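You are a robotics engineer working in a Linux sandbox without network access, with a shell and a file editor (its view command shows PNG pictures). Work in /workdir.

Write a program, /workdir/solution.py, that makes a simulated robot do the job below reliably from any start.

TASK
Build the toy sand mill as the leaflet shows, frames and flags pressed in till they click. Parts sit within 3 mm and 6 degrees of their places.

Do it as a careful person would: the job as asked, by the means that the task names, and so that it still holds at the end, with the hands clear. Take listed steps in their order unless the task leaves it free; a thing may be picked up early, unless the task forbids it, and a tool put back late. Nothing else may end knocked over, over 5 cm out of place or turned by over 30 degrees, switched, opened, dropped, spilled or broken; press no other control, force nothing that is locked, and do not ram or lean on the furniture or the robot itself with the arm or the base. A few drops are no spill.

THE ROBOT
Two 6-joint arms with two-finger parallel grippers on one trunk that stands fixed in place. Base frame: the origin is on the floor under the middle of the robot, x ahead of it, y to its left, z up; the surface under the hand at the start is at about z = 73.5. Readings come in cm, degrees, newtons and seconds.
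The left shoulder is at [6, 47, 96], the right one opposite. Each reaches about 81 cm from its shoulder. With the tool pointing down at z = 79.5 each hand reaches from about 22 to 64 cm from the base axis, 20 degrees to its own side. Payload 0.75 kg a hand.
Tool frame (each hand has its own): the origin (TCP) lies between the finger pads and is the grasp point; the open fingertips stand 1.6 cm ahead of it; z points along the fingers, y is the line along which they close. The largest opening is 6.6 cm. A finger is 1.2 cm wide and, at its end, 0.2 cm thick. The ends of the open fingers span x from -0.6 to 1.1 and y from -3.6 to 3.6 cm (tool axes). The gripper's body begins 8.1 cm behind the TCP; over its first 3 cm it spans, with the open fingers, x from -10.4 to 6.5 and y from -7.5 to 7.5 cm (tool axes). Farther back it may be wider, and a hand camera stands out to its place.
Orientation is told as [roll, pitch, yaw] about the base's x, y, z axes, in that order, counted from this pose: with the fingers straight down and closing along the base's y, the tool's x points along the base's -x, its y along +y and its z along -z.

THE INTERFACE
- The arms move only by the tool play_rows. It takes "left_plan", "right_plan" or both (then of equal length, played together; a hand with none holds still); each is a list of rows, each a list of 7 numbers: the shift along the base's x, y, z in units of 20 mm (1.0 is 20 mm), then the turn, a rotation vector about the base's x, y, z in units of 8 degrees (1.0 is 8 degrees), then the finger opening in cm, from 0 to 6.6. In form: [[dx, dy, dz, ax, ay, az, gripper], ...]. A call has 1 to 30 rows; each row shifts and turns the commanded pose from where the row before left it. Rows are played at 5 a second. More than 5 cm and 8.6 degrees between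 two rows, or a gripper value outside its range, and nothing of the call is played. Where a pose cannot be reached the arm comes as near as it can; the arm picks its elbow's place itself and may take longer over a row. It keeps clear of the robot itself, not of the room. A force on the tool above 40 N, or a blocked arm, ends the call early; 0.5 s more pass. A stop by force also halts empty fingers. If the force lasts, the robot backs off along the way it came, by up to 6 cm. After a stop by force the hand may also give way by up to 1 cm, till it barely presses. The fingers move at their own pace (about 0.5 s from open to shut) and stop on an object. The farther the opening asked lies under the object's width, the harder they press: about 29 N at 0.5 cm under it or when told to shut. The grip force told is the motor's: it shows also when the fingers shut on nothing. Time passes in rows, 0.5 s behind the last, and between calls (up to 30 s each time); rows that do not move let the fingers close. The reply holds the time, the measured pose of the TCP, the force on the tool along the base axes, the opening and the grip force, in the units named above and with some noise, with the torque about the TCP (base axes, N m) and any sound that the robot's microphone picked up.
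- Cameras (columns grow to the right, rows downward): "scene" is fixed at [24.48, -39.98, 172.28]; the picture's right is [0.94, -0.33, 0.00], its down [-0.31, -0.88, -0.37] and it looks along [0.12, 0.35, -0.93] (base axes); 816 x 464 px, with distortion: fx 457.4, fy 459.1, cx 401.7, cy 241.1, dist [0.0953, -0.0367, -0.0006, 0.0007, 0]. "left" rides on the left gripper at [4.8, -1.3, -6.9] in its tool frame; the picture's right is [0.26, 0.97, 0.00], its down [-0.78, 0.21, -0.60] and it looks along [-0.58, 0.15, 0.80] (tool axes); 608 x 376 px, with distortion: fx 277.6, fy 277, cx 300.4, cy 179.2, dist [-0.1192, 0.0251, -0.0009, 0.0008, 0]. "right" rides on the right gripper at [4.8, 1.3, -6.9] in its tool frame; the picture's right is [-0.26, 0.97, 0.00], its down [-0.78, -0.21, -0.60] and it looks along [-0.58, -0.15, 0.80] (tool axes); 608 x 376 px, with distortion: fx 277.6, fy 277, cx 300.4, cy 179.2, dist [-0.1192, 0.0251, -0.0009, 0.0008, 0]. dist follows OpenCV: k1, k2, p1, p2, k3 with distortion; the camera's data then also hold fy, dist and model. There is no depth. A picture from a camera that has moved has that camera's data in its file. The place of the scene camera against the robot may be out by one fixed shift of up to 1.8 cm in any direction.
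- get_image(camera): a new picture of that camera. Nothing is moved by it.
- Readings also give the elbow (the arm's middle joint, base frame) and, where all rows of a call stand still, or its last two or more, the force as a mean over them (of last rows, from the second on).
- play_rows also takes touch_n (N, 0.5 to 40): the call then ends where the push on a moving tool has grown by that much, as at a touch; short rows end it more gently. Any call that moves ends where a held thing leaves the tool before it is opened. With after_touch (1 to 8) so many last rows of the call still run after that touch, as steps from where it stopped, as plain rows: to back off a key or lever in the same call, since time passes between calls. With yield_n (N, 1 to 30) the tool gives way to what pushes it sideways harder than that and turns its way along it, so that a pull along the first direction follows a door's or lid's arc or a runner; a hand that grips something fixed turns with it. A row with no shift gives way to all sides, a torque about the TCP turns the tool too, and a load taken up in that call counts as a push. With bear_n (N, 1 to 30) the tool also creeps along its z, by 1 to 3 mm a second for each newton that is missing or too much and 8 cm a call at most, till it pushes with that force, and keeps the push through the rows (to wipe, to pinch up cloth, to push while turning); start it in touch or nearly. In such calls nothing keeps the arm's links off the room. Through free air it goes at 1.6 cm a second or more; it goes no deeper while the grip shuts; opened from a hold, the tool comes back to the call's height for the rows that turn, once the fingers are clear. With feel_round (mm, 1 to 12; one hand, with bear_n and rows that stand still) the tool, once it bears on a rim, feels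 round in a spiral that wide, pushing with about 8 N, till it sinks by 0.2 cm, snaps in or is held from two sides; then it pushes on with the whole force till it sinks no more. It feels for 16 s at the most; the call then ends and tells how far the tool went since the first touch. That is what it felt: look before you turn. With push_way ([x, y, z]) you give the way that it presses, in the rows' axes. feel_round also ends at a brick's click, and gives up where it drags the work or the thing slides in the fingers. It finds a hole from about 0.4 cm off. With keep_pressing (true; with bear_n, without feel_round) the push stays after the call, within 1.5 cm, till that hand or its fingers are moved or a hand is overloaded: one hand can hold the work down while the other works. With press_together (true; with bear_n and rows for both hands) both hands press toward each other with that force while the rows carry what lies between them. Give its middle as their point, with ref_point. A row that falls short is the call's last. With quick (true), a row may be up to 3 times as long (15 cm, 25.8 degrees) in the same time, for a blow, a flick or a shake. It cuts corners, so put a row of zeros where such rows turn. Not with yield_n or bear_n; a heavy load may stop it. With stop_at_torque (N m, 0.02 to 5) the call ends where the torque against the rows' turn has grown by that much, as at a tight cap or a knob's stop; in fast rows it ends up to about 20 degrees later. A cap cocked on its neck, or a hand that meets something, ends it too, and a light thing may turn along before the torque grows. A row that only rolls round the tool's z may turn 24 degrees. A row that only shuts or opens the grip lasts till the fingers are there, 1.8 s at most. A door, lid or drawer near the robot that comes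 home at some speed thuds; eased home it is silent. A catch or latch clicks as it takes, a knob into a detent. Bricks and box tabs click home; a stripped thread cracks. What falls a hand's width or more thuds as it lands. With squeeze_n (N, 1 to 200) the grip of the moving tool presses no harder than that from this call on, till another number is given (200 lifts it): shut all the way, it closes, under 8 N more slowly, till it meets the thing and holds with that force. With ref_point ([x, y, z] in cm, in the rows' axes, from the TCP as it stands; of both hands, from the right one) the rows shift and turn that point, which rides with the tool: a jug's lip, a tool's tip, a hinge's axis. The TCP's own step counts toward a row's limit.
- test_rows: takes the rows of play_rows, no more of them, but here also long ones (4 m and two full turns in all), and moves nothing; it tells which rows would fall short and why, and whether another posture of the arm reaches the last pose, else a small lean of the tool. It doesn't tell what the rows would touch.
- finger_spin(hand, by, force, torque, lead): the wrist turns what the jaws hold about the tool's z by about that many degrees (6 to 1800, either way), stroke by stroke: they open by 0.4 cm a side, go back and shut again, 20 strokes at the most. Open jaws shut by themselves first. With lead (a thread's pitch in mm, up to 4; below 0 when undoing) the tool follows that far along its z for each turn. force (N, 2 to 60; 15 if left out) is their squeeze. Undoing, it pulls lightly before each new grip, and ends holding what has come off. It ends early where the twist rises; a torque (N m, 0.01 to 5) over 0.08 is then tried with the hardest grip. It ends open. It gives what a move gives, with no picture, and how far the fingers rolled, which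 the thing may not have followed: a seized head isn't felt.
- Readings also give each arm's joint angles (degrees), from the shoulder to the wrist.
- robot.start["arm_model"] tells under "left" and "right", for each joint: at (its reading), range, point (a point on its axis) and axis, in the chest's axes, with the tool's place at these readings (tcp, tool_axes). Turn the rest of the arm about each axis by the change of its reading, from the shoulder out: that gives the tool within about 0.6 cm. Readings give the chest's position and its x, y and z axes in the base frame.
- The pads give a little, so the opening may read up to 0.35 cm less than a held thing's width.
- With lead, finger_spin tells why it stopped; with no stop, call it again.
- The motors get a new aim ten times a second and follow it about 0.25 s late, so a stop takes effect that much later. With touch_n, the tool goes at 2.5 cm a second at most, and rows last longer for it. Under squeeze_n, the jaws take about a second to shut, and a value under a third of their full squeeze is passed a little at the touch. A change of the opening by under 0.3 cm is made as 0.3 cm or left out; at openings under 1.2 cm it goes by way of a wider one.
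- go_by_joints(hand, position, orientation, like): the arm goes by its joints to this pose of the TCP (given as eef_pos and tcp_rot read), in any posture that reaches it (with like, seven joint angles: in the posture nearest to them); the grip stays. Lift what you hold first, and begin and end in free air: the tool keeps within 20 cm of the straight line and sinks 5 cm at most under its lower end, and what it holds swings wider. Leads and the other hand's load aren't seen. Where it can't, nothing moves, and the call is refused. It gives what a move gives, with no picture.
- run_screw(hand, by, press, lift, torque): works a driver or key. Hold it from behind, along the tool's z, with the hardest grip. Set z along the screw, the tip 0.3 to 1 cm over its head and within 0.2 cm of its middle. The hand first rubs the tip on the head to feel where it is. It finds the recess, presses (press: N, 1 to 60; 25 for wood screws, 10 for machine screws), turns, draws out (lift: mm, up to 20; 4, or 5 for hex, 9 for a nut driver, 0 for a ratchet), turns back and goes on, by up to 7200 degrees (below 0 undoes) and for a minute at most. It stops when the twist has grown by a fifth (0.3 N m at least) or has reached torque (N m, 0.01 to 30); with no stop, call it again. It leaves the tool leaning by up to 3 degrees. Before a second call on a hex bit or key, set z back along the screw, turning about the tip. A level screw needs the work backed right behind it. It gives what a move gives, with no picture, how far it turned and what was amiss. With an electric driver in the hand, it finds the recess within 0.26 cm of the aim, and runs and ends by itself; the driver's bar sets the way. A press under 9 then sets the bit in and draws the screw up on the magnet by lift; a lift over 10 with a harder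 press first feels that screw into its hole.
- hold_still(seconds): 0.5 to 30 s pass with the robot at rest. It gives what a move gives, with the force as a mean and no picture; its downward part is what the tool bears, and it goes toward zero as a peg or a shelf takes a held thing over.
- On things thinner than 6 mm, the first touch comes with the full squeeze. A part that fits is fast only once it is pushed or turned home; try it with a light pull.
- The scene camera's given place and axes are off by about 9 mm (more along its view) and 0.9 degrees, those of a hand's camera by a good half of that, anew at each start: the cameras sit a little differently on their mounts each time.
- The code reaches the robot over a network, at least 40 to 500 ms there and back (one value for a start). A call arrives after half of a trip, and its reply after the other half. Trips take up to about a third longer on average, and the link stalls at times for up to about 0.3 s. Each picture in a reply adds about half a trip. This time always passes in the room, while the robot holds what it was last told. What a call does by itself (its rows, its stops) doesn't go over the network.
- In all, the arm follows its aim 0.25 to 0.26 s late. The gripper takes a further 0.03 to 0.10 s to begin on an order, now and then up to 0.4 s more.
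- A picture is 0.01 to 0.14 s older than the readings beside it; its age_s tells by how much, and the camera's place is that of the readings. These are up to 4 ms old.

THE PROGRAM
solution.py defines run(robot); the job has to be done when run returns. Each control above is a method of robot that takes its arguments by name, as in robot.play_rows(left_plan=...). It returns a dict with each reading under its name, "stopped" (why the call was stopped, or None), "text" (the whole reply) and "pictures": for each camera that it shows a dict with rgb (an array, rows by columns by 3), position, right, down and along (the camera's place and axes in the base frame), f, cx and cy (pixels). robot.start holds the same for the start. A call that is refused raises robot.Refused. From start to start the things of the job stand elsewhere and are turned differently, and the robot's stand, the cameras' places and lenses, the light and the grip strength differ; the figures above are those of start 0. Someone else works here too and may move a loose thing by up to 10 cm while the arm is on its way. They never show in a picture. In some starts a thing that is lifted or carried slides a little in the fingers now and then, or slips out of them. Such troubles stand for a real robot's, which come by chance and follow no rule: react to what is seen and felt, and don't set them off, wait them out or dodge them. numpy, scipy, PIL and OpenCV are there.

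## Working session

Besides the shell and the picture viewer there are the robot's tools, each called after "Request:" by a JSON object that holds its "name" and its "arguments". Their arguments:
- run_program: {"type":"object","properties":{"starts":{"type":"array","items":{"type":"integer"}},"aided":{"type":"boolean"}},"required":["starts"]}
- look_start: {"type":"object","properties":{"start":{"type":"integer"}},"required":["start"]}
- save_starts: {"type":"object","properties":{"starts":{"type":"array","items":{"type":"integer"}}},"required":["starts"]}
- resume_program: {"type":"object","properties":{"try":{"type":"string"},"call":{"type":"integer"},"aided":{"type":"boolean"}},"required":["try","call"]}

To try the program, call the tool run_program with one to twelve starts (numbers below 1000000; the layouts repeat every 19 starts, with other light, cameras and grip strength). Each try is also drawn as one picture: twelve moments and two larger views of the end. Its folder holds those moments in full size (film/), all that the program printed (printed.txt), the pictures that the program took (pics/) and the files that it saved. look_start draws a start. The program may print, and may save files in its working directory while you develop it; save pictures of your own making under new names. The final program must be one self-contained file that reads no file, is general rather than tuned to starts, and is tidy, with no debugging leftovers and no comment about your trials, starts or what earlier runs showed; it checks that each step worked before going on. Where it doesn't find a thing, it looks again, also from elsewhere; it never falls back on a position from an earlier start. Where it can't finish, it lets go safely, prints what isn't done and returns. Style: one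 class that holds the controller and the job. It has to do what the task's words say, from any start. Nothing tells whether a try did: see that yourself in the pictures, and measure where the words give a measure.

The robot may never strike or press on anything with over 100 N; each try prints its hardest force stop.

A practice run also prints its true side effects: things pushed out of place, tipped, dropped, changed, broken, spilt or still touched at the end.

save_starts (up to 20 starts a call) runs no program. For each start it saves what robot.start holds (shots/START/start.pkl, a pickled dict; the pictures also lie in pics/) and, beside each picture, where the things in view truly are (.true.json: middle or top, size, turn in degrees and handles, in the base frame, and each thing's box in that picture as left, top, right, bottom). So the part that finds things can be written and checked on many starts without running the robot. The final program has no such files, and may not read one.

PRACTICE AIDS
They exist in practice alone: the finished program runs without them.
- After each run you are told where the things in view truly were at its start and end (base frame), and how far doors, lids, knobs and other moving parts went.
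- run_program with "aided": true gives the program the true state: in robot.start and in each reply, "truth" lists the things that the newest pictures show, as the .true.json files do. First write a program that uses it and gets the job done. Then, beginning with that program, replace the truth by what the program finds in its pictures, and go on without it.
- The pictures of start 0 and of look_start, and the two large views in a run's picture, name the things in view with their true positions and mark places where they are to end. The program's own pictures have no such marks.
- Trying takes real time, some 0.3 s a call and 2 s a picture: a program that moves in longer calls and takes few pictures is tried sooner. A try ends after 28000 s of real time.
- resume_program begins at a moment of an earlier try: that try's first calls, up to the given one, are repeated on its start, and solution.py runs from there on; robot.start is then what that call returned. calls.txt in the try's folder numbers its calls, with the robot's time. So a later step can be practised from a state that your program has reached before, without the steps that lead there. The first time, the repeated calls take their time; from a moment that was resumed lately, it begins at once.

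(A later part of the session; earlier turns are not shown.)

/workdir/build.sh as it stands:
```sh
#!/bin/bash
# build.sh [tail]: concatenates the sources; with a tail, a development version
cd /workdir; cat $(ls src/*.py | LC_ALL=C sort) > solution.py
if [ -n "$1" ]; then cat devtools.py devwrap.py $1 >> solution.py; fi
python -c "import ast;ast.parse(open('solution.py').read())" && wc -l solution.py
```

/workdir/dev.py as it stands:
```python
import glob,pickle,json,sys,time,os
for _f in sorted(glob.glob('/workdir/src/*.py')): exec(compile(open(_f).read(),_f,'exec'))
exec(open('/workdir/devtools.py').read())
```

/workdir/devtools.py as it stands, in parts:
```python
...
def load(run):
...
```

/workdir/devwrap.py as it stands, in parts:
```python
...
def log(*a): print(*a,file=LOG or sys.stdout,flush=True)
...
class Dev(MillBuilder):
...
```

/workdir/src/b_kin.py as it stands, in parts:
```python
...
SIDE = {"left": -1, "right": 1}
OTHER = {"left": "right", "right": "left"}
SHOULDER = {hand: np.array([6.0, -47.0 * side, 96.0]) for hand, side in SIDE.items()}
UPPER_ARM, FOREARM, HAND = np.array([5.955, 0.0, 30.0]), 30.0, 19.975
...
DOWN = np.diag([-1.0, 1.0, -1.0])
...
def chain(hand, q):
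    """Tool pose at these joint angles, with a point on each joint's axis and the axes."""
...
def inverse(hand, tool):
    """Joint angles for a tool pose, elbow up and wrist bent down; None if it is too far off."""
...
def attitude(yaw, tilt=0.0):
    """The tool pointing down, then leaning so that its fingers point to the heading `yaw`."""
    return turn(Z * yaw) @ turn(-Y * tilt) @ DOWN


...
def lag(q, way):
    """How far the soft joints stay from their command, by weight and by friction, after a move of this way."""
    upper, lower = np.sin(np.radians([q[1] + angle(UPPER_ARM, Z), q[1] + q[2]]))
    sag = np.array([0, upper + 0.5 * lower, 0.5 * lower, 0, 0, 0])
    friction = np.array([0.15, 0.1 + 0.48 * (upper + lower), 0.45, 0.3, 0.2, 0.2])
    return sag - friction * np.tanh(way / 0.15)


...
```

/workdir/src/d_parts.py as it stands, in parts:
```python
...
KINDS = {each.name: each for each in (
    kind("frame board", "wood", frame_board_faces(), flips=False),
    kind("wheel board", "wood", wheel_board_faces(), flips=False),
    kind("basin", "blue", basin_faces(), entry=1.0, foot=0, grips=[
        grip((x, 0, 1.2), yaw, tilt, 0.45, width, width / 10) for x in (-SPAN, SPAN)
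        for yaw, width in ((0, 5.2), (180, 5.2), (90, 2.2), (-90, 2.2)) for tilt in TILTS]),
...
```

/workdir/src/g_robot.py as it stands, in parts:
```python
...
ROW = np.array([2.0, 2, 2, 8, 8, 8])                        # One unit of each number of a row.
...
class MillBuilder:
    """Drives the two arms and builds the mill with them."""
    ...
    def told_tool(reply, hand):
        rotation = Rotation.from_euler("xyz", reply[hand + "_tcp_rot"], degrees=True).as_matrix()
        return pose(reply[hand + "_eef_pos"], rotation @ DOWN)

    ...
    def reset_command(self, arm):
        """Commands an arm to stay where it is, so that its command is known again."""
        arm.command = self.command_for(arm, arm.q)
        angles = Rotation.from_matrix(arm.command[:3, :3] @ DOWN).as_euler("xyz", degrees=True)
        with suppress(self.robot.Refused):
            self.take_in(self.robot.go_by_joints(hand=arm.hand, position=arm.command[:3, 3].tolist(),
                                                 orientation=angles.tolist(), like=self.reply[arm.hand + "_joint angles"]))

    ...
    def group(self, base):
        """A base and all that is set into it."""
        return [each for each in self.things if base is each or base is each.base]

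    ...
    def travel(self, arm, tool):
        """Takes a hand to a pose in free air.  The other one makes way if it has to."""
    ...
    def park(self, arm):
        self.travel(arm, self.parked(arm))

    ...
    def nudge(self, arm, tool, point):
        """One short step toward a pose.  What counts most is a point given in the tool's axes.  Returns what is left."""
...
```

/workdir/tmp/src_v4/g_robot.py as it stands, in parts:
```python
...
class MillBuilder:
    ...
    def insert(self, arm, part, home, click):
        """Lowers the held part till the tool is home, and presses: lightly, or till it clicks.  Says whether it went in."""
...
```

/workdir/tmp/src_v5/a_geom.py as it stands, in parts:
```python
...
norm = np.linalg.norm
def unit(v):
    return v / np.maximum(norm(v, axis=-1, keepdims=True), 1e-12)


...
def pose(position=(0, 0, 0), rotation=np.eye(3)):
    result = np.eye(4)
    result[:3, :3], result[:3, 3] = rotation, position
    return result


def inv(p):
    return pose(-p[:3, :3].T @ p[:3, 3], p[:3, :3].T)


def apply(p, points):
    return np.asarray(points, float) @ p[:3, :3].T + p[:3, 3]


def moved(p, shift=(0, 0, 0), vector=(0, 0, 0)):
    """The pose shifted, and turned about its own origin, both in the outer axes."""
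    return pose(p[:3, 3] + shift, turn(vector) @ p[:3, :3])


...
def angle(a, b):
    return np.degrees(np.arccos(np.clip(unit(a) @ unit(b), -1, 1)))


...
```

```bash
cd /workdir && grep -vE "nudge|travel" runs/020_start11/log.txt | sed 's/  */ /g; s/ t[0-9]* cpu[0-9]*//; s/ basin \[.*//' | tr '\n' '~' | sed 's/~ at//g' | tr '~' '\n' | cut -c1-230
```

```text
STEP 9 flag [0]
 plan [0] flag [ 46.81 -30.46 74.91] right [ 45.8 -32.6 75.5] yaw-86 tilt-48 roll15 w 0.6 via [10. 4.2 2.1] [ 0. 0. 180.]
 fit#0 flag s1.00 n110 [-0.06 0.03 0.13 0.48 5.63 0.28] | views [1.]
 fit#1 flag s1.00 n111 [-0.07 0.05 0.17 0.71 5.15 0.3 ] | views [1.]
 fit#2 flag s0.99 n280 [ 0.18 0.04 -0.06 -0.37 0.93 0.41] | views [1. 0.99]
 fit#3 flag held s0.99 n76 [-0.06 0.38 0.08 -3.29 1.08 -2.35] | views [0.99]
 picked [13] w 0.47 m1.18 [-0.3 0.05 0.19 -3.24 1.06 -2.18]
 route not clear r [ 53.9 -20.8 84. ] yaw101 tilt46 roll-1
 route not clear r [ 53.9 -20.8 84. ] yaw101 tilt46 roll-1
 fit#4 flag held s0.97 n142 [-0.01 -0.03 0.03 -0.27 1.4 -0.43] | base s0.92 [-0.02 -0.07 0.08 -0.41 -0.17 0.42] | views [0.9 0.95]
 fit#5 flag held s0.98 n144 [ 0. 0. -0.01 0.25 0.46 0.39] | base s0.94 [ 0.02 -0. -0.03 0.08 0.06 0.06] | views [0.91 0.99] [ 0.02 -0.04 1.03] [-0. -0.02 0.67] [-0.05 0.02 0.3 ] [0.02 0.04 0.11]
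 lower [27] True [ 0.06 0.25 -0.02]
 fit#6 flag s0.99 n174 [ 0. 0.03 -0.12 -0.14 0.2 -1.49] | base s0.94 [-0.04 -0.05 -0.05 0.17 -0.13 -0.12] | views [0.92 0.98]
 placed [31] flag [0.11 1.49] [10.02 4.27 2.09] [ -0.1 0.3 178.5] TRUE [34.29 -3.04 1.3 ] y39 t93 [25.81 -0.92 5.4 ] y-140 t0
 plan [31] flag [ 53.18 -18.06 78.94] right [ 52.7 -18. 83.3] yaw-1 tilt20 roll-0 w 0.2 direct
 fit#7 flag s0.97 n74 [-0.12 -0.12 0.09 0.06 -0.16 -3.87] | views [0.97]
 fit#8 flag s0.97 n74 [-0.13 -0.12 0.1 0.07 -0.17 -3.94] | views [0.97]
 fit#9 flag s0.97 n172 [ 0.11 0.04 -0.02 -0.03 0.04 0.06] | views [0.97 0.96]
 fit#10 flag held s0.86 n49 [-0.02 0.05 -0.01 0.16 -0.39 -0.75] | views [0.86]
 picked [44] w 0.1 m1.03 [-0.13 -0.04 -0.17 0.32 -0.74 -0.81]
 fit#11 flag held s0.92 n92 [-0. 0. 0.08 0.14 0.44 1.15] | base s0.87 [ 0.1 -0.08 0.12 -0.11 -0.25 -0.56] | views [0.78 0.83]
 fit#12 flag held s0.89 n82 [ 0. -0. 0.01 0.16 0.1 0.28] | base s0.89 [ 0.01 0. -0.02 -0.03 -0.07 0.07] | views [0.79 0.78] [0.04 0.03 1.09] [ 0.24 -0.08 0.96] [ 0.22 -0.13 0.93]
 lower [55] False [-0.51 0.42 0.23]
 fit#13 flag held s0.89 n81 [-0.02 0.01 0. 0. -0.02 0.5 ] | base s0.93 [-0.01 0.01 -0.01 0.02 0.05 0.06] | views [0.81 0.82]
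 fit#14 flag held s0.86 n83 [ 0.01 -0. 0.01 0.2 0.04 0.25] | base s0.93 [-0.01 -0.01 0. -0.06 0.03 -0.18] | views [0.8 0.77] [-0.05 -0.06 1.05] [ 0.03 -0.01 0.92] [ 0.03 -0. 0.26] [0.11 0.08 0.2 ]
 lower [67] True [-0.17 0.31 0.14]
 push [68] [-0. -0. -4.] [0.04 0.07 0.15] [ 0.04 0.03 0.14 0.28 0.01 -0.18] [7.9, 7.2, 16.5] w 0.1
 push [69] [ 0. 0. -7.] [0.04 0.01 0.14] [ 0.02 -0.04 0.13 0.34 -0.05 -0.32] [8.1, 8.2, 19.5] w 0.1
 push [70] [ 0.09 0.95 -9. ] [0.07 0.04 0.12] [ 0.04 -0.02 0.11 0.41 -0.12 -0.36] [-5.3, -6.4, 15.3] w 0.1
 !! [71] ['heard: snap']
 push [71] [ -0.27 1.43 -11. ] [0.09 0.03 0.03] [ 0.05 -0.02 0.02 0.34 -0.19 -0.37] [6.8, 5.4, 23.3] w 0.1
 push [72] [0. 0. 0.] [-0.01 -0.03 0.01] [ 0.01 -0. 0.01 -0.13 0.13 0.18] [2.9, 2.8, 2.2] w 0.1
 fit#15 flag s0.97 n125 [-0.03 0.01 0.06 -0.09 0.02 -0.46] | base s0.81 [ 0.04 0.01 -0.01 0.06 0.06 0.03] | views [0.84 0.8 ]
 placed [76] flag [0.04 1.07] [ 4.17 0.01 17.86] [-0.1 0. -0.5] TRUE [34.29 -3.04 1.3 ] y39 t93 [ 5.3 -0.07 21.2 ] y0 t0
STEP 10 flag [76]
 plan [76] flag [ 58.02 -25.61 74.69] right [ 57.3 -23.6 76.5] yaw84 tilt4 roll0 w 0.6 via [ 41.02 -39.98 74.13] [ 86.8 -35.9 -34.7]
 fit#16 flag s0.97 n113 [-0.13 -0.06 0.07 -1.18 2.81 0.14] | views [0.97]
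 fit#17 flag s0.74 n84 [-0.12 -0.02 -0.01 2.7 13.28 4.13] | views [0.74]
 fit#18 flag s0.98 n242 [-0.03 0. 0.01 0.23 3.42 0.05] | views [0.97 0.99]
 fit#19 flag held s0.99 n87 [-0.15 0.12 -0.17 7.21 -2.88 -0.07] | views [0.99]
 picked [90] w 0.45 m1.19 [-0.2 -0.01 -0.19 7.56 -3.12 -0.04] [0.04 0.01 1.21] [-0.01 -0.01 0.91] [-0.03 -0.02 0.43] [-0.03 -0.01 0.1 ]
 lower [97] True [0.25 0.01 0.31]
 placed [99] flag [0.12 0.4 ] [ 40.99 -39.99 74.23] [ 86.5 -36.3 -34.8] TRUE [34.37 -2.83 4.1 ] y39 t93 [ 5.3 -0.07 21.2 ] y0 t0
 plan [99] flag [ 39.3 -43. 74.13] right [ 39. -41.9 74.8] yaw-135 tilt-47 roll0 w 0.6 via [10. 4.2 2.1] [ 0. 0. 180.]
 fit#20 flag s0.97 n104 [-0.17 -0.03 0.08 5.86 4.21 1.66] | views [0.97]
 fit#21 flag s0.97 n104 [-0.17 -0.04 0.06 5.86 4.3 1.66] | views [0.97]
 fit#22 flag s0.96 n282 [ 0.42 -0.06 0.01 4.35 4.24 0.5 ] | views [0.97 0.96]
 fit#23 flag held s1.00 n93 [-0.04 0.1 -0.08 -0.53 1.23 -1.11] | views [1.]
 picked [114] w 0.45 m1.17 [ 0.03 -0.02 -0.06 -0.85 1.89 -1.62]
 route not clear r [ 53.5 -20.5 81.5] yaw89 tilt47 roll0
 route not clear r [ 53.5 -20.5 81.5] yaw89 tilt47 roll0
 fit#24 flag held s0.96 n125 [-0.05 -0.01 0.1 1.17 -0.73 1.03] | base s0.95 [0.09 0.17 0.03 0.05 0.16 0.28] | views [0.95 0.96]
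 fit#25 flag held s0.96 n134 [ 0.01 0. -0.02 -0.17 0.27 -0.15] | base s0.95 [-0.03 0. 0.06 -0.03 0.12 -0.16] | views [0.96 0.95] [ 0.08 -0.11 1.28] [ 0.07 -0.11 1.3 ] [ 0.05 -0.11 1.3 ] [ 0.04 -0.11 1.3 ] [ 0.15 -0.05 0.86] [0.05 
 lower [132] True [-0.01 -0.2 -0.31]
 fit#26 flag s0.98 n171 [ 0.01 0.01 -0.13 0.07 -0.33 0.86] | base s0.94 [-0.01 -0.09 -0.02 0.07 -0.12 0.09] | views [0.94 0.95]
 placed [136] flag [0.05 1.18] [9.97 4.25 2.11] [ 0.2 0.1 -178.8] TRUE [25.81 -1.06 5.4 ] y-135 t0 [ 5.3 -0.07 21.2 ] y0 t0
 plan [136] flag [ 53.16 -18.04 79.01] right [ 52.5 -18.1 83.3] yaw2 tilt30 roll-0 w 0.2 direct
 fit#27 flag s0.97 n75 [-0.1 -0.14 0.14 -0.33 -0.22 -2.36] | views [0.97]
 fit#28 flag s0.95 n75 [-0.12 -0.14 0.17 -0.29 -0.22 -2.32] | views [0.95]
 fit#29 flag s0.95 n170 [ 0.15 0.09 -0.02 0. -0.17 0.02] | views [0.99 0.93]
 fit#30 flag held s0.96 n65 [-0.07 0.04 -0. 0.19 -0.87 0.43] | views [0.96]
 picked [149] w 0.1 m1.10 [-0.04 -0.06 0.03 0.69 -1.13 0.14]
 fit#31 flag held s0.96 n139 [ 0.02 -0.02 0.09 0.2 0.69 0.3 ] | base s0.97 [ 0.07 0.07 0.04 0.07 -0.32 -0.03] | views [0.88 0.91]
 fit#32 flag held s0.95 n129 [-0.02 -0.01 0.01 0.19 -0.29 -0.06] | base s0.94 [-0.05 0.03 0.01 0.04 0.11 0.15] | views [0.87 0.94] [ 0.19 -0.11 1.3 ] [ 0.21 -0.04 1.29] [ 0.12 -0.15 1.25] [ 0.13 -0.15 1.25] [0.23 0.09 1.19] [ 0.14
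 lower [164] False [-0.47 0.24 0. ]
 fit#33 flag held s0.94 n130 [-0. -0.02 -0.02 0.32 -0.12 0.31] | base s0.94 [-0.02 0.02 0.01 0.08 0.08 0.03] | views [0.87 0.94]
 fit#34 flag held s0.94 n131 [0. 0.01 0. 0.09 0.07 0.46] | base s0.93 [ 0.02 -0.02 0.02 0.01 -0.09 -0.06] | views [0.89 0.93] [ 0.05 -0.14 1.25] [ 0.06 -0.13 1.25] [ 0.06 -0.11 1.26] [ 0.07 -0.1 1.25] [ 0.13 -0.03 0.94] [0.16 0.02
 lower [178] False [-0.56 0.22 0.24]
 fit#35 flag held s0.96 n136 [-0.01 -0. 0. 0.27 -0.1 0.44] | base s0.93 [-0.02 0.01 -0.03 -0. 0.06 0.07] | views [0.89 0.95]
 fit#36 flag held s0.94 n134 [ 0. 0.01 -0.03 0.08 0.07 0.2 ] | base s0.93 [ 0.05 0. 0.04 -0.01 -0.07 -0.04] | views [0.89 0.94] [ 0.12 -0.15 1.22] [ 0.12 -0.08 1.27] [ 0.13 -0.07 1.27] [ 0.13 -0.06 1.28] [ 0.14 -0.08 0.94] [ 0.16 
 lower [192] False [-0.54 0.22 0.11]
 fit#37 flag held s0.98 n133 [-0.01 -0. 0.04 0.25 -0.04 0.45] | base s0.93 [-0.04 0.02 -0.05 -0.01 0.04 0.01] | views [0.88 0.95]
 fit#38 flag held s0.91 n117 [ 0.01 0.01 -0.01 0.26 -0.09 0.72] | base s0.96 [-0.04 0.01 -0. 0.05 0.09 0.07] | views [0.88 0.92] [ 0.07 -0.07 1.24] [ 0.07 -0.06 1.24] [ 0.07 -0.06 1.24] [ 0.07 -0.06 1.24] [ 0.05 -0.09 0.95] [-0.04
 lower [208] True [ 0.37 -0.25 -0.01]
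 push [209] [-0. -0. -4.] [-0.01 0.01 0.16] [ 0. -0.02 0.15 0.21 0.08 0.04] [6.3, 6.7, 14.0] w 0.1
 push [210] [ 0. 0. -7.] [-0.04 -0.06 0.14] [-0.01 -0.09 0.13 0.22 0.21 0.18] [8.0, 10.3, 18.0] w 0.1
 push [211] [ 0.47 1.05 -9. ] [-0. -0.03 0.14] [ 0.02 -0.07 0.13 0.21 0.21 -0.12] [-0.8, -0.8, 16.1] w 0.1
 !! [212] ['heard: snap']
 push [212] [ 0.41 1.72 -11. ] [0.08 0.01 0.05] [ 0.1 -0.03 0.04 0.28 0.15 -0.27] [4.3, 5.2, 19.0] w 0.1
 push [213] [0. 0. 0.] [-0.08 -0.09 0.24] [-0.06 -0.06 0.25 -0.19 0.04 0.32] [-8.9, -10.5, -5.0] w 0.1
 fit#39 flag s0.98 n133 [ 0.02 -0.07 0.03 -0.36 0.04 -0.94] | base s0.96 [-0.03 -0.09 -0.01 0.12 0.03 0.08] | views [0.88 0.95]
 placed [217] flag [0.03 1.27] [-4.18 -0.07 17.83] [-0.4 0. -0.9] TRUE [-3.18 -0.21 21.2 ] y-1 t0 [ 5.23 -0.14 21.2 ] y0 t0
END [217]
```

```bash
cd /workdir && cat > tmp/lagfit.py <<'E'
import sys; sys.path.insert(0,'/workdir')
from dev import *
def series(d):
    R=load(d); cmd={h:None for h in SIDE}; out=[]
    for n,(name,kw,r) in enumerate(R):
        if name=='go_by_joints': cmd[kw['hand']]=pose(kw['position'],Rotation.from_euler('xyz',kw['orientation'],degrees=True).as_matrix()@DOWN)
        if name!='play_rows': continue
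        h='left' if 'left_plan' in kw else 'right'
        if cmd[h] is None: continue
        c0=cmd[h]; 
        for row in kw[h+'_plan']: cmd[h]=moved(cmd[h],*(np.array(row[:6])*ROW).reshape(2,3))
        if r['stopped'] or 'out of reach' in r['text']: cmd[h]=None; continue
        prev=next(x[2] for x in R[n-1::-1] if h+'_eef_pos' in x[2])
        Q=[inverse(h,p) for p in (c0,cmd[h],MillBuilder.told_tool(prev,h),MillBuilder.told_tool(r,h))]
        if any(q is None for q in Q): continue
        out.append((SIDE[h],n,len(kw[h+'_plan']),norm(kw[h+'_plan'][-1][:6])<1e-9,*np.ravel(Q)))
    return np.array(out)
if __name__=='__main__':
    D={d:series(d) for d in sorted(glob.glob('/workdir/runs/%s*'%sys.argv[1]))}
    pickle.dump(D,open('/workdir/tmp/lag.pkl','wb')); print(sum(map(len,D.values())))
E
python tmp/lagfit.py '01[89]'; cat > tmp/lag2.py <<'E'
import sys; sys.path.insert(0,'/workdir')
from dev import *
D=pickle.load(open('/workdir/tmp/lag.pkl','rb')); A=np.vstack([a for a in D.values() if len(a)]); A=A[(A[:,3]>0)&(A[:,2]<8)]
c0,c1,q0,q1=A[:,4:].reshape(-1,4,6).transpose(1,0,2); side=A[:,0]
G=[]
for s,q in zip(side,q1):
    t,P,ax=chain('left' if s<0 else 'right',q)
    G.append([np.cross(v,-Z)@ax.T for v in (unit(P[2]-P[1]),unit(P[3]-P[2]),t[:3,2],t[:3,0])])
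G=np.array(G)
for j in range(6):
    m=(np.abs(q1-q0)[:,j]>.25); sg=np.sign(q1-q0)[m,j]
    F=np.c_[G[m,:,j],-sg,-sg*np.abs(G[m,:,j]@[(0,0,0,0),(1,1,0,0),(0,1,0,0),(0,0,1,0),(0,0,1,0),(0,0,0,1)][j]),np.ones(m.sum())]
    if j>1: F[:,0]=0
    if j>2: F[:,1]=0
    y=(q1-c1)[m,j]; x=least_squares(lambda x:np.r_[F@x-y,.01*x],np.zeros(F.shape[1]),loss='cauchy',f_scale=.08).x
    old=np.array([lag(q,w)[j] for q,w in zip(q1[m],(q1-q0)[m])])
    print(j+1,m.sum(),x,'res',np.percentile(np.abs(F@x-y),[50,80,95]),'old',np.percentile(np.abs(old-y),[50,80,95]))
E
python tmp/lag2.py
```

```text
8338
1 974 [0.   0.   0.   0.   0.11 0.   0.01] res [0.08 0.19 0.56] old [0.09 0.21 0.56]
2 3227 [ 0.84  0.67  0.14 -0.03  0.16  0.41 -0.06] res [0.17 0.46 1.9 ] old [0.18 0.48 1.87]
3 2836 [ 0.    0.64  0.03  0.05  0.29  0.03 -0.01] res [0.28 0.78 3.24] old [0.31 0.86 3.3 ]
4 1660 [ 0.    0.    0.34  0.01  0.01  0.14 -0.03] res [0.16 0.41 0.99] old [0.3  0.56 1.08]
5 3374 [ 0.    0.    0.09  0.    0.09  0.01 -0.01] res [0.24 0.57 1.82] old [0.25 0.59 1.83]
6 2130 [ 0.    0.    0.   -0.04  0.03  0.19  0.01] res [0.19 0.43 0.86] old [0.23 0.51 0.98]
```

```bash
cd /workdir && cat > tmp/jl.py <<'E'
import sys; sys.path.insert(0,'/workdir/tmp')
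from lagfit import *
A=series('/workdir/runs/'+sys.argv[1]); a,b=map(int,sys.argv[2:4]); f=lambda v:' '.join('%5.2f'%x for x in v)
for r in A[(A[:,1]>=a)&(A[:,1]<=b)]:
    c0,c1,q0,q1=r[4:].reshape(4,6); print(int(r[1]),int(r[2]),'dc',f(c1-c0),'| dq',f(q1-q0),'| q-c',f(q1-c1))
print(q1,lag(q1,0),lag(q1,9)-lag(q1,0))
E
python tmp/jl.py 020_start11 152 208
```

```text
152 7 dc -5.66 -38.83 44.15  3.43 18.41 -32.19 | dq -5.53 -38.44 43.90  3.29 17.90 -31.96 | q-c  0.08  1.82 -0.23 -0.37 -0.20  0.18
155 3 dc  0.40  0.03  2.80  0.68 -2.46 -0.10 | dq  0.22  0.77  0.92  0.15 -1.30  0.16 | q-c -0.27  0.33 -0.10 -0.47  0.53  0.04
158 3 dc  0.45  0.36 -0.56 -0.09 -1.18 -0.22 | dq  0.44  0.26  0.17  0.04 -1.33 -0.33 | q-c -0.27  0.23  0.63 -0.34  0.37 -0.08
159 3 dc  0.42  0.54 -0.79  0.02 -0.41  0.52 | dq  0.38  0.32 -0.12  0.00 -0.82  0.15 | q-c -0.31  0.02  1.31 -0.36 -0.03 -0.45
160 2 dc -0.01 -0.10  0.10 -0.10  0.29  0.00 | dq -0.02  0.00  0.06  0.08 -0.16 -0.04 | q-c -0.32  0.12  1.27 -0.18 -0.48 -0.49
161 2 dc -0.01 -0.08  0.09 -0.10 -0.02 -0.03 | dq  0.04  0.21 -0.35 -0.04  0.49  0.36 | q-c -0.28  0.40  0.82 -0.13  0.03 -0.09
162 2 dc  0.01  0.23 -0.44  0.02  0.14  0.05 | dq -0.01  0.03 -0.05  0.00  0.02  0.00 | q-c -0.30  0.20  1.21 -0.15 -0.09 -0.15
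163 2 dc  0.03  0.34  0.41 -0.14 -0.40 -0.31 | dq  0.10  0.06  0.01 -0.08 -0.56 -0.04 | q-c -0.23 -0.08  0.82 -0.08 -0.25  0.12
164 3 dc -0.00  0.16  1.06 -0.06 -0.07 -0.27 | dq -0.10  0.06  0.43  0.16  0.08 -0.48 | q-c -0.33 -0.17  0.20  0.14 -0.10 -0.09
165 1 dc -0.33 -0.38 -1.86  0.25  0.87  0.54 | dq -0.04  0.49 -0.91  0.06  0.66  0.60 | q-c -0.04  0.70  1.15 -0.05 -0.31 -0.03
166 3 dc -0.82 -3.04  2.05 -0.41  1.29 -0.57 | dq -0.96 -1.74  1.10 -0.14  1.51 -0.30 | q-c -0.18  2.00  0.20  0.21 -0.09  0.24
169 2 dc  0.28  1.52  0.02  0.52 -0.94 -0.12 | dq  0.12  0.03  0.32  0.03 -0.65 -0.49 | q-c -0.34  0.51  0.50 -0.28  0.20 -0.13
172 3 dc  0.45  0.32  0.34 -0.16 -1.32  0.14 | dq  0.60  0.20  0.14 -0.10 -0.93  0.11 | q-c -0.19  0.39  0.30 -0.22  0.59 -0.16
173 2 dc  0.44  0.70 -1.15 -0.01 -0.21  0.48 | dq  0.43  0.27  0.03 -0.09 -0.79  0.51 | q-c -0.21 -0.03  1.48 -0.30  0.01 -0.14
174 2 dc -0.03 -0.11  0.11 -0.08  0.22 -0.15 | dq -0.00  0.06 -0.10  0.00  0.04  0.02 | q-c -0.17  0.13  1.27 -0.22 -0.17  0.03
175 2 dc  0.00  0.03 -0.08 -0.00  0.06  0.03 | dq  0.01 -0.04  0.05 -0.01 -0.07 -0.09 | q-c -0.17  0.05  1.40 -0.23 -0.29 -0.08
176 2 dc -0.01 -0.03  0.07  0.02 -0.02  0.05 | dq -0.00  0.05 -0.07  0.00  0.02  0.01 | q-c -0.16  0.14  1.26 -0.24 -0.25 -0.12
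177 2 dc  0.03  0.31  0.30 -0.13 -0.40 -0.30 | dq -0.00  0.37 -0.09  0.01 -0.15 -0.13 | q-c -0.19  0.20  0.86 -0.11 -0.00  0.05
178 2 dc  0.02  0.29  0.76 -0.10 -0.18 -0.16 | dq -0.08 -0.03  0.15  0.19 -0.20 -0.11 | q-c -0.29 -0.11  0.25  0.18 -0.03  0.09
179 1 dc -0.29 -0.35 -1.78  0.28  0.93  0.72 | dq  0.01  0.15 -0.80 -0.03  0.89  0.48 | q-c  0.01  0.39  1.24 -0.13 -0.08 -0.15
180 3 dc -0.84 -3.08  2.10 -0.44  1.40 -0.78 | dq -0.96 -1.75  1.71 -0.28  0.89 -0.59 | q-c -0.11  1.71  0.84  0.02 -0.59  0.04
183 2 dc  0.04  1.30  0.34  0.57 -1.46 -0.67 | dq  0.00  0.15 -0.30  0.09  0.00 -0.28 | q-c -0.15  0.56  0.20 -0.46  0.87  0.44
186 3 dc  0.48  0.92 -0.67  0.01 -0.59  0.52 | dq  0.43  0.96 -0.55  0.03 -0.78  0.02 | q-c -0.21  0.60  0.32 -0.44  0.68 -0.06
187 2 dc  0.43  0.87 -1.41  0.04  0.00  0.57 | dq  0.37  0.79 -1.23  0.06 -0.04  0.44 | q-c -0.26  0.52  0.50 -0.42  0.64 -0.19
188 2 dc -0.01  0.37 -0.83 -0.10  0.82  0.28 | dq  0.05  0.43 -0.90  0.02  0.45  0.34 | q-c -0.20  0.59  0.43 -0.29  0.26 -0.13
189 2 dc -0.01  0.32 -0.68 -0.04  0.48  0.21 | dq  0.00 -0.15  0.27 -0.02 -0.21 -0.06 | q-c -0.19  0.12  1.38 -0.27 -0.43 -0.39
190 2 dc -0.00 -0.10  0.23  0.01 -0.12 -0.08 | dq  0.01  0.04 -0.09  0.00  0.04  0.03 | q-c -0.18  0.26  1.06 -0.28 -0.27 -0.29
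191 2 dc  0.03  0.38  0.59 -0.13 -0.37 -0.26 | dq  0.02  0.14  0.37 -0.10 -0.28  0.05 | q-c -0.19  0.02  0.83 -0.25 -0.18  0.02
192 2 dc  0.03  0.13  0.66 -0.02 -0.43 -0.38 | dq -0.11  0.00  0.13  0.29 -0.17 -0.40 | q-c -0.33 -0.11  0.31  0.06  0.08  0.01
193 1 dc -0.33 -0.29 -1.79  0.18  1.07  0.65 | dq -0.03  0.31 -1.17  0.07  0.99  0.55 | q-c -0.03  0.49  0.92 -0.05 -0.00 -0.09
194 3 dc -0.67 -3.19  2.23 -0.51  1.51 -0.50 | dq -0.62 -1.79  1.81 -0.64  1.14 -0.17 | q-c  0.02  1.89  0.49 -0.17 -0.37  0.24
197 2 dc  0.47  0.69  1.21  0.47 -1.35 -0.21 | dq  0.29 -0.19  1.60  0.06 -1.12 -0.54 | q-c -0.15  1.01  0.88 -0.59 -0.13 -0.09
198 2 dc -0.18 -1.71  0.06  0.01 -0.29 -0.11 | dq -0.02 -0.48 -0.32  0.26  0.21  0.09 | q-c  0.01  2.24  0.50 -0.33  0.37  0.11
201 3 dc  0.59  2.36  0.04  0.01 -1.23  0.02 | dq  0.41  0.71 -0.38 -0.07 -0.68  0.21 | q-c -0.17  0.59  0.08 -0.40  0.93  0.30
202 2 dc  0.43  0.84 -1.39  0.03 -0.03  0.65 | dq  0.43  0.75 -0.94  0.02 -0.44  0.29 | q-c -0.17  0.49  0.53 -0.42  0.51 -0.06
203 2 dc -0.08 -0.01 -0.39 -0.10  0.57  0.13 | dq  0.01  0.03 -0.06  0.00  0.02  0.02 | q-c -0.09  0.54  0.86 -0.32 -0.03 -0.17
204 2 dc -0.00 -0.00 -0.02 -0.00  0.04  0.01 | dq  0.00  0.00  0.00  0.00  0.00  0.00 | q-c -0.09  0.54  0.88 -0.32 -0.07 -0.18
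205 2 dc  0.00  0.00  0.00  0.00  0.00  0.00 | dq  0.00  0.00  0.00  0.00  0.00  0.00 | q-c -0.09  0.54  0.88 -0.32 -0.07 -0.18
206 2 dc  0.03  0.55  0.81 -0.12 -0.42 -0.32 | dq -0.01  0.40 -0.17  0.05  0.16 -0.02 | q-c -0.14  0.39 -0.10 -0.15  0.50  0.12
207 2 dc  0.03  0.37  0.13 -0.16 -0.09 -0.16 | dq  0.03  0.58  0.24 -0.03 -0.07 -0.07 | q-c -0.14  0.59  0.01 -0.01  0.52  0.20
208 2 dc -0.01 -0.47  0.21 -0.04 -0.22 -0.20 | dq -0.03 -0.08  0.26  0.04 -0.51 -0.20 | q-c -0.16  0.98  0.05  0.06  0.23  0.20
[ 51.66  44.68  38.47  26.92  94.27 -81.49] [0.   1.32 0.5  0.   0.   0.  ] [-0.15 -0.97 -0.45 -0.3  -0.2  -0.2 ]
```

```bash
cd /workdir && cat > tmp/st.py <<'E'
import sys,re; sys.path.insert(0,'/workdir')
from dev import *
S={}
for d in sorted(glob.glob(f'/workdir/runs/{sys.argv[1]}*')):
    ats=[]; step='basin'
    for l in open(d+'/log.txt'):
        if l.startswith('STEP'): step=l.split('[')[0].split(None,2)[2]
        if l.startswith(' plan'): direct='direct' in l
        if l.startswith('     at'): ats.append(np.array(l.split('[')[1].split(']')[0].split(),float))
        m=re.match(r'  lower \[(\d+).*\] (True|False)',l)
        if m:
            top=KINDS[step.strip()].entry+.3; e=[]
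            for a in ats[:int(os.environ.get('N',4))]:
                e.append(norm(a[:2]))
                if e[-1]<.09 and abs(a[2]-top)<.25: break
            S.setdefault((step,direct),[]).append((e,m.group(2)=='True')); ats=[]
for k,v in S.items(): print(k,len(v),'miss',sum(not o for _,o in v),' | '.join(' '.join('%.0f'%(100*x) for x in e)+('' if o else 'M') for e,o in v)[:330])
E
python tmp/st.py '0[12][890]_start[1-9]' 2>&1 | tail -20
```

```text
('basin', True) 8 miss 0 11 13 7 | 2 | 9 19 8 | 15 14 1 | 4 | 11 11 7 | 3 | 11 12 9
('cup ', True) 8 miss 0 6 | 3 | 6 | 3 | 9 12 8 | 11 31 7 | 10 8 | 14 17 12 12
('red frame ', True) 16 miss 0 2 | 5 | 12 10 11 4 | 12 7 | 12 18 9 | 6 | 14 15 15 14 | 22 18 21 21 | 3 | 20 9 4 | 12 19 5 | 19 10 6 | 17 17 16 16 | 8 | 6 8 | 20 8
('yellow wheel ', True) 8 miss 0 6 | 5 | 14 4 | 24 15 2 | 15 15 13 10 | 7 | 13 8 | 9 5
('green deck ', True) 8 miss 0 5 | 16 15 15 14 | 15 11 12 16 | 16 18 14 2 | 5 | 11 20 12 12 | 12 8 | 7
('orange frame ', True) 17 miss 1 4 | 6 | 12 18 12 9 | 9 | 19 15 22 19 | 11 7 | 25 9 8 | 18 19 13 4M | 10 9 9 9 | 18 8 | 20 7 | 29 20 19 13 | 6 | 8 | 5 | 6 | 15 15 3
('purple wheel ', True) 8 miss 0 7 | 17 17 2 | 23 17 17 16 | 7 | 4 | 6 | 6 | 12 9
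('white deck ', True) 8 miss 0 13 9 9 11 | 10 6 | 12 11 14 19 | 12 10 12 10 | 6 | 21 7 | 7 | 19 16 16 15
('flag ', False) 33 miss 8 4 | 9 | 12 11 10 9 | 6 | 7 | 3 | 22 13 11 10M | 13 8M | 12 8 | 20 6 | 5 | 1 | 14 26 11 7 | 6 | 6 | 13 13 13 13 | 10 7 | 9 | 5 | 12 4M | 13 13 10 8M | 14 10 10 9M | 0M | 9M | 16 15 16 15M | 11 10 12 7 | 16 15 13 7 | 6 | 10 8 | 5 | 4 | 4 | 14 13 12 12
('flag ', True) 29 miss 12 8M | 4M | 3M | 22 9 6 | 5 | 4 | 12 14 16 4M | 13 12 7 | 4M | 14 16 10 14 | 13 7M | 10 9 7 | 13 3 | 12 2 | 10 10 8 | 1 | 14 9 | 8M | 6 | 22 15 16 16M | 4 | 10 11 5 | 18 15 11 15 | 5M | 8 | 22 21 19 20M | 15 14 13 12M | 19 14 15 14M | 10 9 9 9
('funnel ', True) 15 miss 7 2 | 16 8 | 12 14 12 8M | 13 16 10 8M | 16 6 | 7M | 36 34 33 31M | 13 13 13 13M | 47 46 32 30M | 34 33 31 30M | 4 | 25 16 12 17 | 26 17 17 9 | 4 | 17 10 12 11
('sieve ', True) 9 miss 0 7 | 7 | 47 62 79 78 | 5 | 25 19 14 16 | 4 | 13 10 12 17 | 6 | 12 11 14 15
```

```bash
cd /workdir && cat > tmp/lag3.py <<'E'
import sys; sys.path.insert(0,'/workdir')
from dev import *
def calls(d):
    R=load(d); cmd={h:None for h in SIDE}; out=[]
    for n,(name,kw,r) in enumerate(R):
        if name=='go_by_joints': h=kw['hand']; cmd[h]=pose(kw['position'],Rotation.from_euler('xyz',kw['orientation'],degrees=True).as_matrix()@DOWN); out.append((h,None,cmd[h],None,None))
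        if name!='play_rows': continue
        h='left' if 'left_plan' in kw else 'right'
        if cmd[h] is None: continue
        ticks=[]
        for row in kw[h+'_plan']:
            s=np.array(row[:6])*ROW; cmd[h]=moved(cmd[h],*s.reshape(2,3)); ticks+=[s/2]*2
        if r['stopped'] or 'out of reach' in r['text']: cmd[h]=None; continue
        prev=next(x[2] for x in R[n-1::-1] if h+'_eef_pos' in x[2])
        out.append((h,np.array(ticks),cmd[h],*[inverse(h,MillBuilder.told_tool(p,h)) for p in (prev,r)]))
    return out
C=[calls(d) for d in sorted(glob.glob('/workdir/runs/019*'))[:5]]
def test(rule):
    E=[]
    for L in C:
        left={}
        for h,ticks,c,q0,q1 in L:
            if ticks is None: left[h]=np.zeros(6); continue
            for t in ticks:
                left[h]=left[h]+t
                if rule(norm(left[h][:3]),norm(left[h][3:])): left[h]=np.zeros(6)
            if len(ticks)<=8 and norm(ticks[-1])<1e-9 and norm(ticks[0])>1e-9 and q0 is not None and q1 is not None:
                e=inverse(h,moved(c,*(-left[h]).reshape(2,3)))
                if e is not None: E.append(np.where(np.abs(q1-q0)>.15,(q1-e-lag(q1,0))*np.sign(q1-q0),np.nan))
    E=np.array(E); m=np.nanmedian(E,0); return m,np.nanmedian(np.abs(E-m),0)
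np.set_printoptions(precision=3)
for p,r in [(0,0),(.05,.3),(.05,.57),(.1,.3),(.1,.57),(.1,1.15),(.15,.57),(.2,.57),(.2,1.15),(.15,.86)]:
    print(p,r,*test(lambda a,b:a>p or b>r))
E
python tmp/lag3.py
```

```text
0 0 [-0.111 -0.831 -0.34  -0.056 -0.11  -0.068] [0.061 0.16  0.216 0.148 0.185 0.156]
0.05 0.3 [-0.111 -0.831 -0.338 -0.056 -0.106 -0.068] [0.061 0.159 0.216 0.148 0.187 0.156]
0.05 0.57 [-0.111 -0.828 -0.334 -0.056 -0.104 -0.064] [0.06  0.16  0.217 0.148 0.187 0.155]
0.1 0.3 [-0.111 -0.829 -0.334 -0.056 -0.105 -0.068] [0.061 0.159 0.219 0.148 0.189 0.156]
0.1 0.57 [-0.111 -0.822 -0.326 -0.056 -0.099 -0.063] [0.06  0.16  0.22  0.151 0.187 0.157]
0.1 1.15 [-0.108 -0.817 -0.314 -0.05  -0.086 -0.058] [0.059 0.16  0.229 0.152 0.19  0.161]
0.15 0.57 [-0.111 -0.819 -0.318 -0.053 -0.092 -0.061] [0.06  0.159 0.227 0.151 0.188 0.158]
0.2 0.57 [-0.111 -0.816 -0.31  -0.051 -0.086 -0.058] [0.06  0.16  0.23  0.152 0.193 0.16 ]
0.2 1.15 [-0.108 -0.809 -0.289 -0.041 -0.067 -0.05 ] [0.062 0.164 0.234 0.155 0.198 0.164]
0.15 0.86 [-0.109 -0.812 -0.307 -0.047 -0.076 -0.055] [0.059 0.161 0.233 0.153 0.195 0.161]
```

```bash
cd /workdir && cat > t_joint.py <<'E'

def run(robot):
    global lag
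    b=Dev(robot); out=[]; rng=np.random.default_rng(int(os.getcwd().split('start')[-1]))
    for a in b.arms.values(): b.reset_command(a)
    old=lag
    def new(q,way):
        upper, lower = np.sin(np.radians([q[1] + angle(UPPER_ARM, Z), q[1] + q[2]]))
        sag = np.array([0, 0.85*upper + 0.67 * lower, 0.62 * lower, -0.34*lower*np.prod(np.sin(np.radians(q[3:5]))), 0, 0])
        friction = np.array([0.13, 0.14 + 0.43 * (upper + lower), 0.4, 0.17, 0.15, 0.12])
        return sag - friction * np.tanh(way / 0.1)
    for hand,side in SIDE.items():
        arm=b.arms[hand]; b.park(b.arms[OTHER[hand]])
        P={'left':[(38,-7,84,-45,20,8),(33,-1,84,-45,0,8),(38,-7,90,-45,25,6),(35,-4,92,-45,15,1)],'right':[(39,-3,99,135,20,8.3),(33,2,99,135,30,8.3),(39,-9,99,135,20,8.3),(50,-25,84,90,45,3),(35,-3,96,55,20,5)]}[hand]
        for k,(x,y,z,yaw,tilt,f) in enumerate(P):
          for V in range(4):
            lag=new if V&1 else old
            home=pose((x,y,z)+rng.normal(0,.3,3),attitude(yaw,tilt)); point=apply(inv(home),home[:3,3]-f*Z)
            inward=unit((SHOULDER[hand]-home[:3,3])*(1,1,0)); lead=.8*inward+rng.choice([-1,1])*.65*np.cross(Z,inward)
            b.travel(arm,moved(home,1.6*lead+3.1*Z))
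            E=[b.nudge(arm,moved(home,s*lead+h*Z),point) for s,h in ((1.1,1.8),(.55,1.28))]
            beyond=0*Z; last=np.ones(6)
            for _ in range(6):
                if norm(last[:2])>.06:
                    e=b.nudge(arm,moved(home,1.2*Z+beyond),point); e[:3]-=beyond
                    beyond=(beyond+.8*e[:3])*(1,1,0)*(V>1)*(norm((e-last)[:2])<.5*norm(last[:2])); last=e
                E.append(e)
            E+=[b.nudge(arm,moved(home,h*Z),point) for h in (.83,.45,.08)]
            out.append((hand,k,V,np.array(E)))
    pickle.dump(out,open('id.pkl','wb'))
E
./build.sh t_joint.py; python - <<'E'
from dev import *
for h,q in (('right',[50,44,38,27,94,-81]),('left',[50,44,38,27,94,-81])):
    t,P,ax=chain(h,q); print(np.cross(t[:3,2],-Z)@ax[3], -np.sin(np.radians(82))*np.sin(np.radians(27)))
E
```

```text
2057 solution.py
-0.44847715988792136 -0.4495722954041014
-0.44847715988792136 -0.4495722954041014
```

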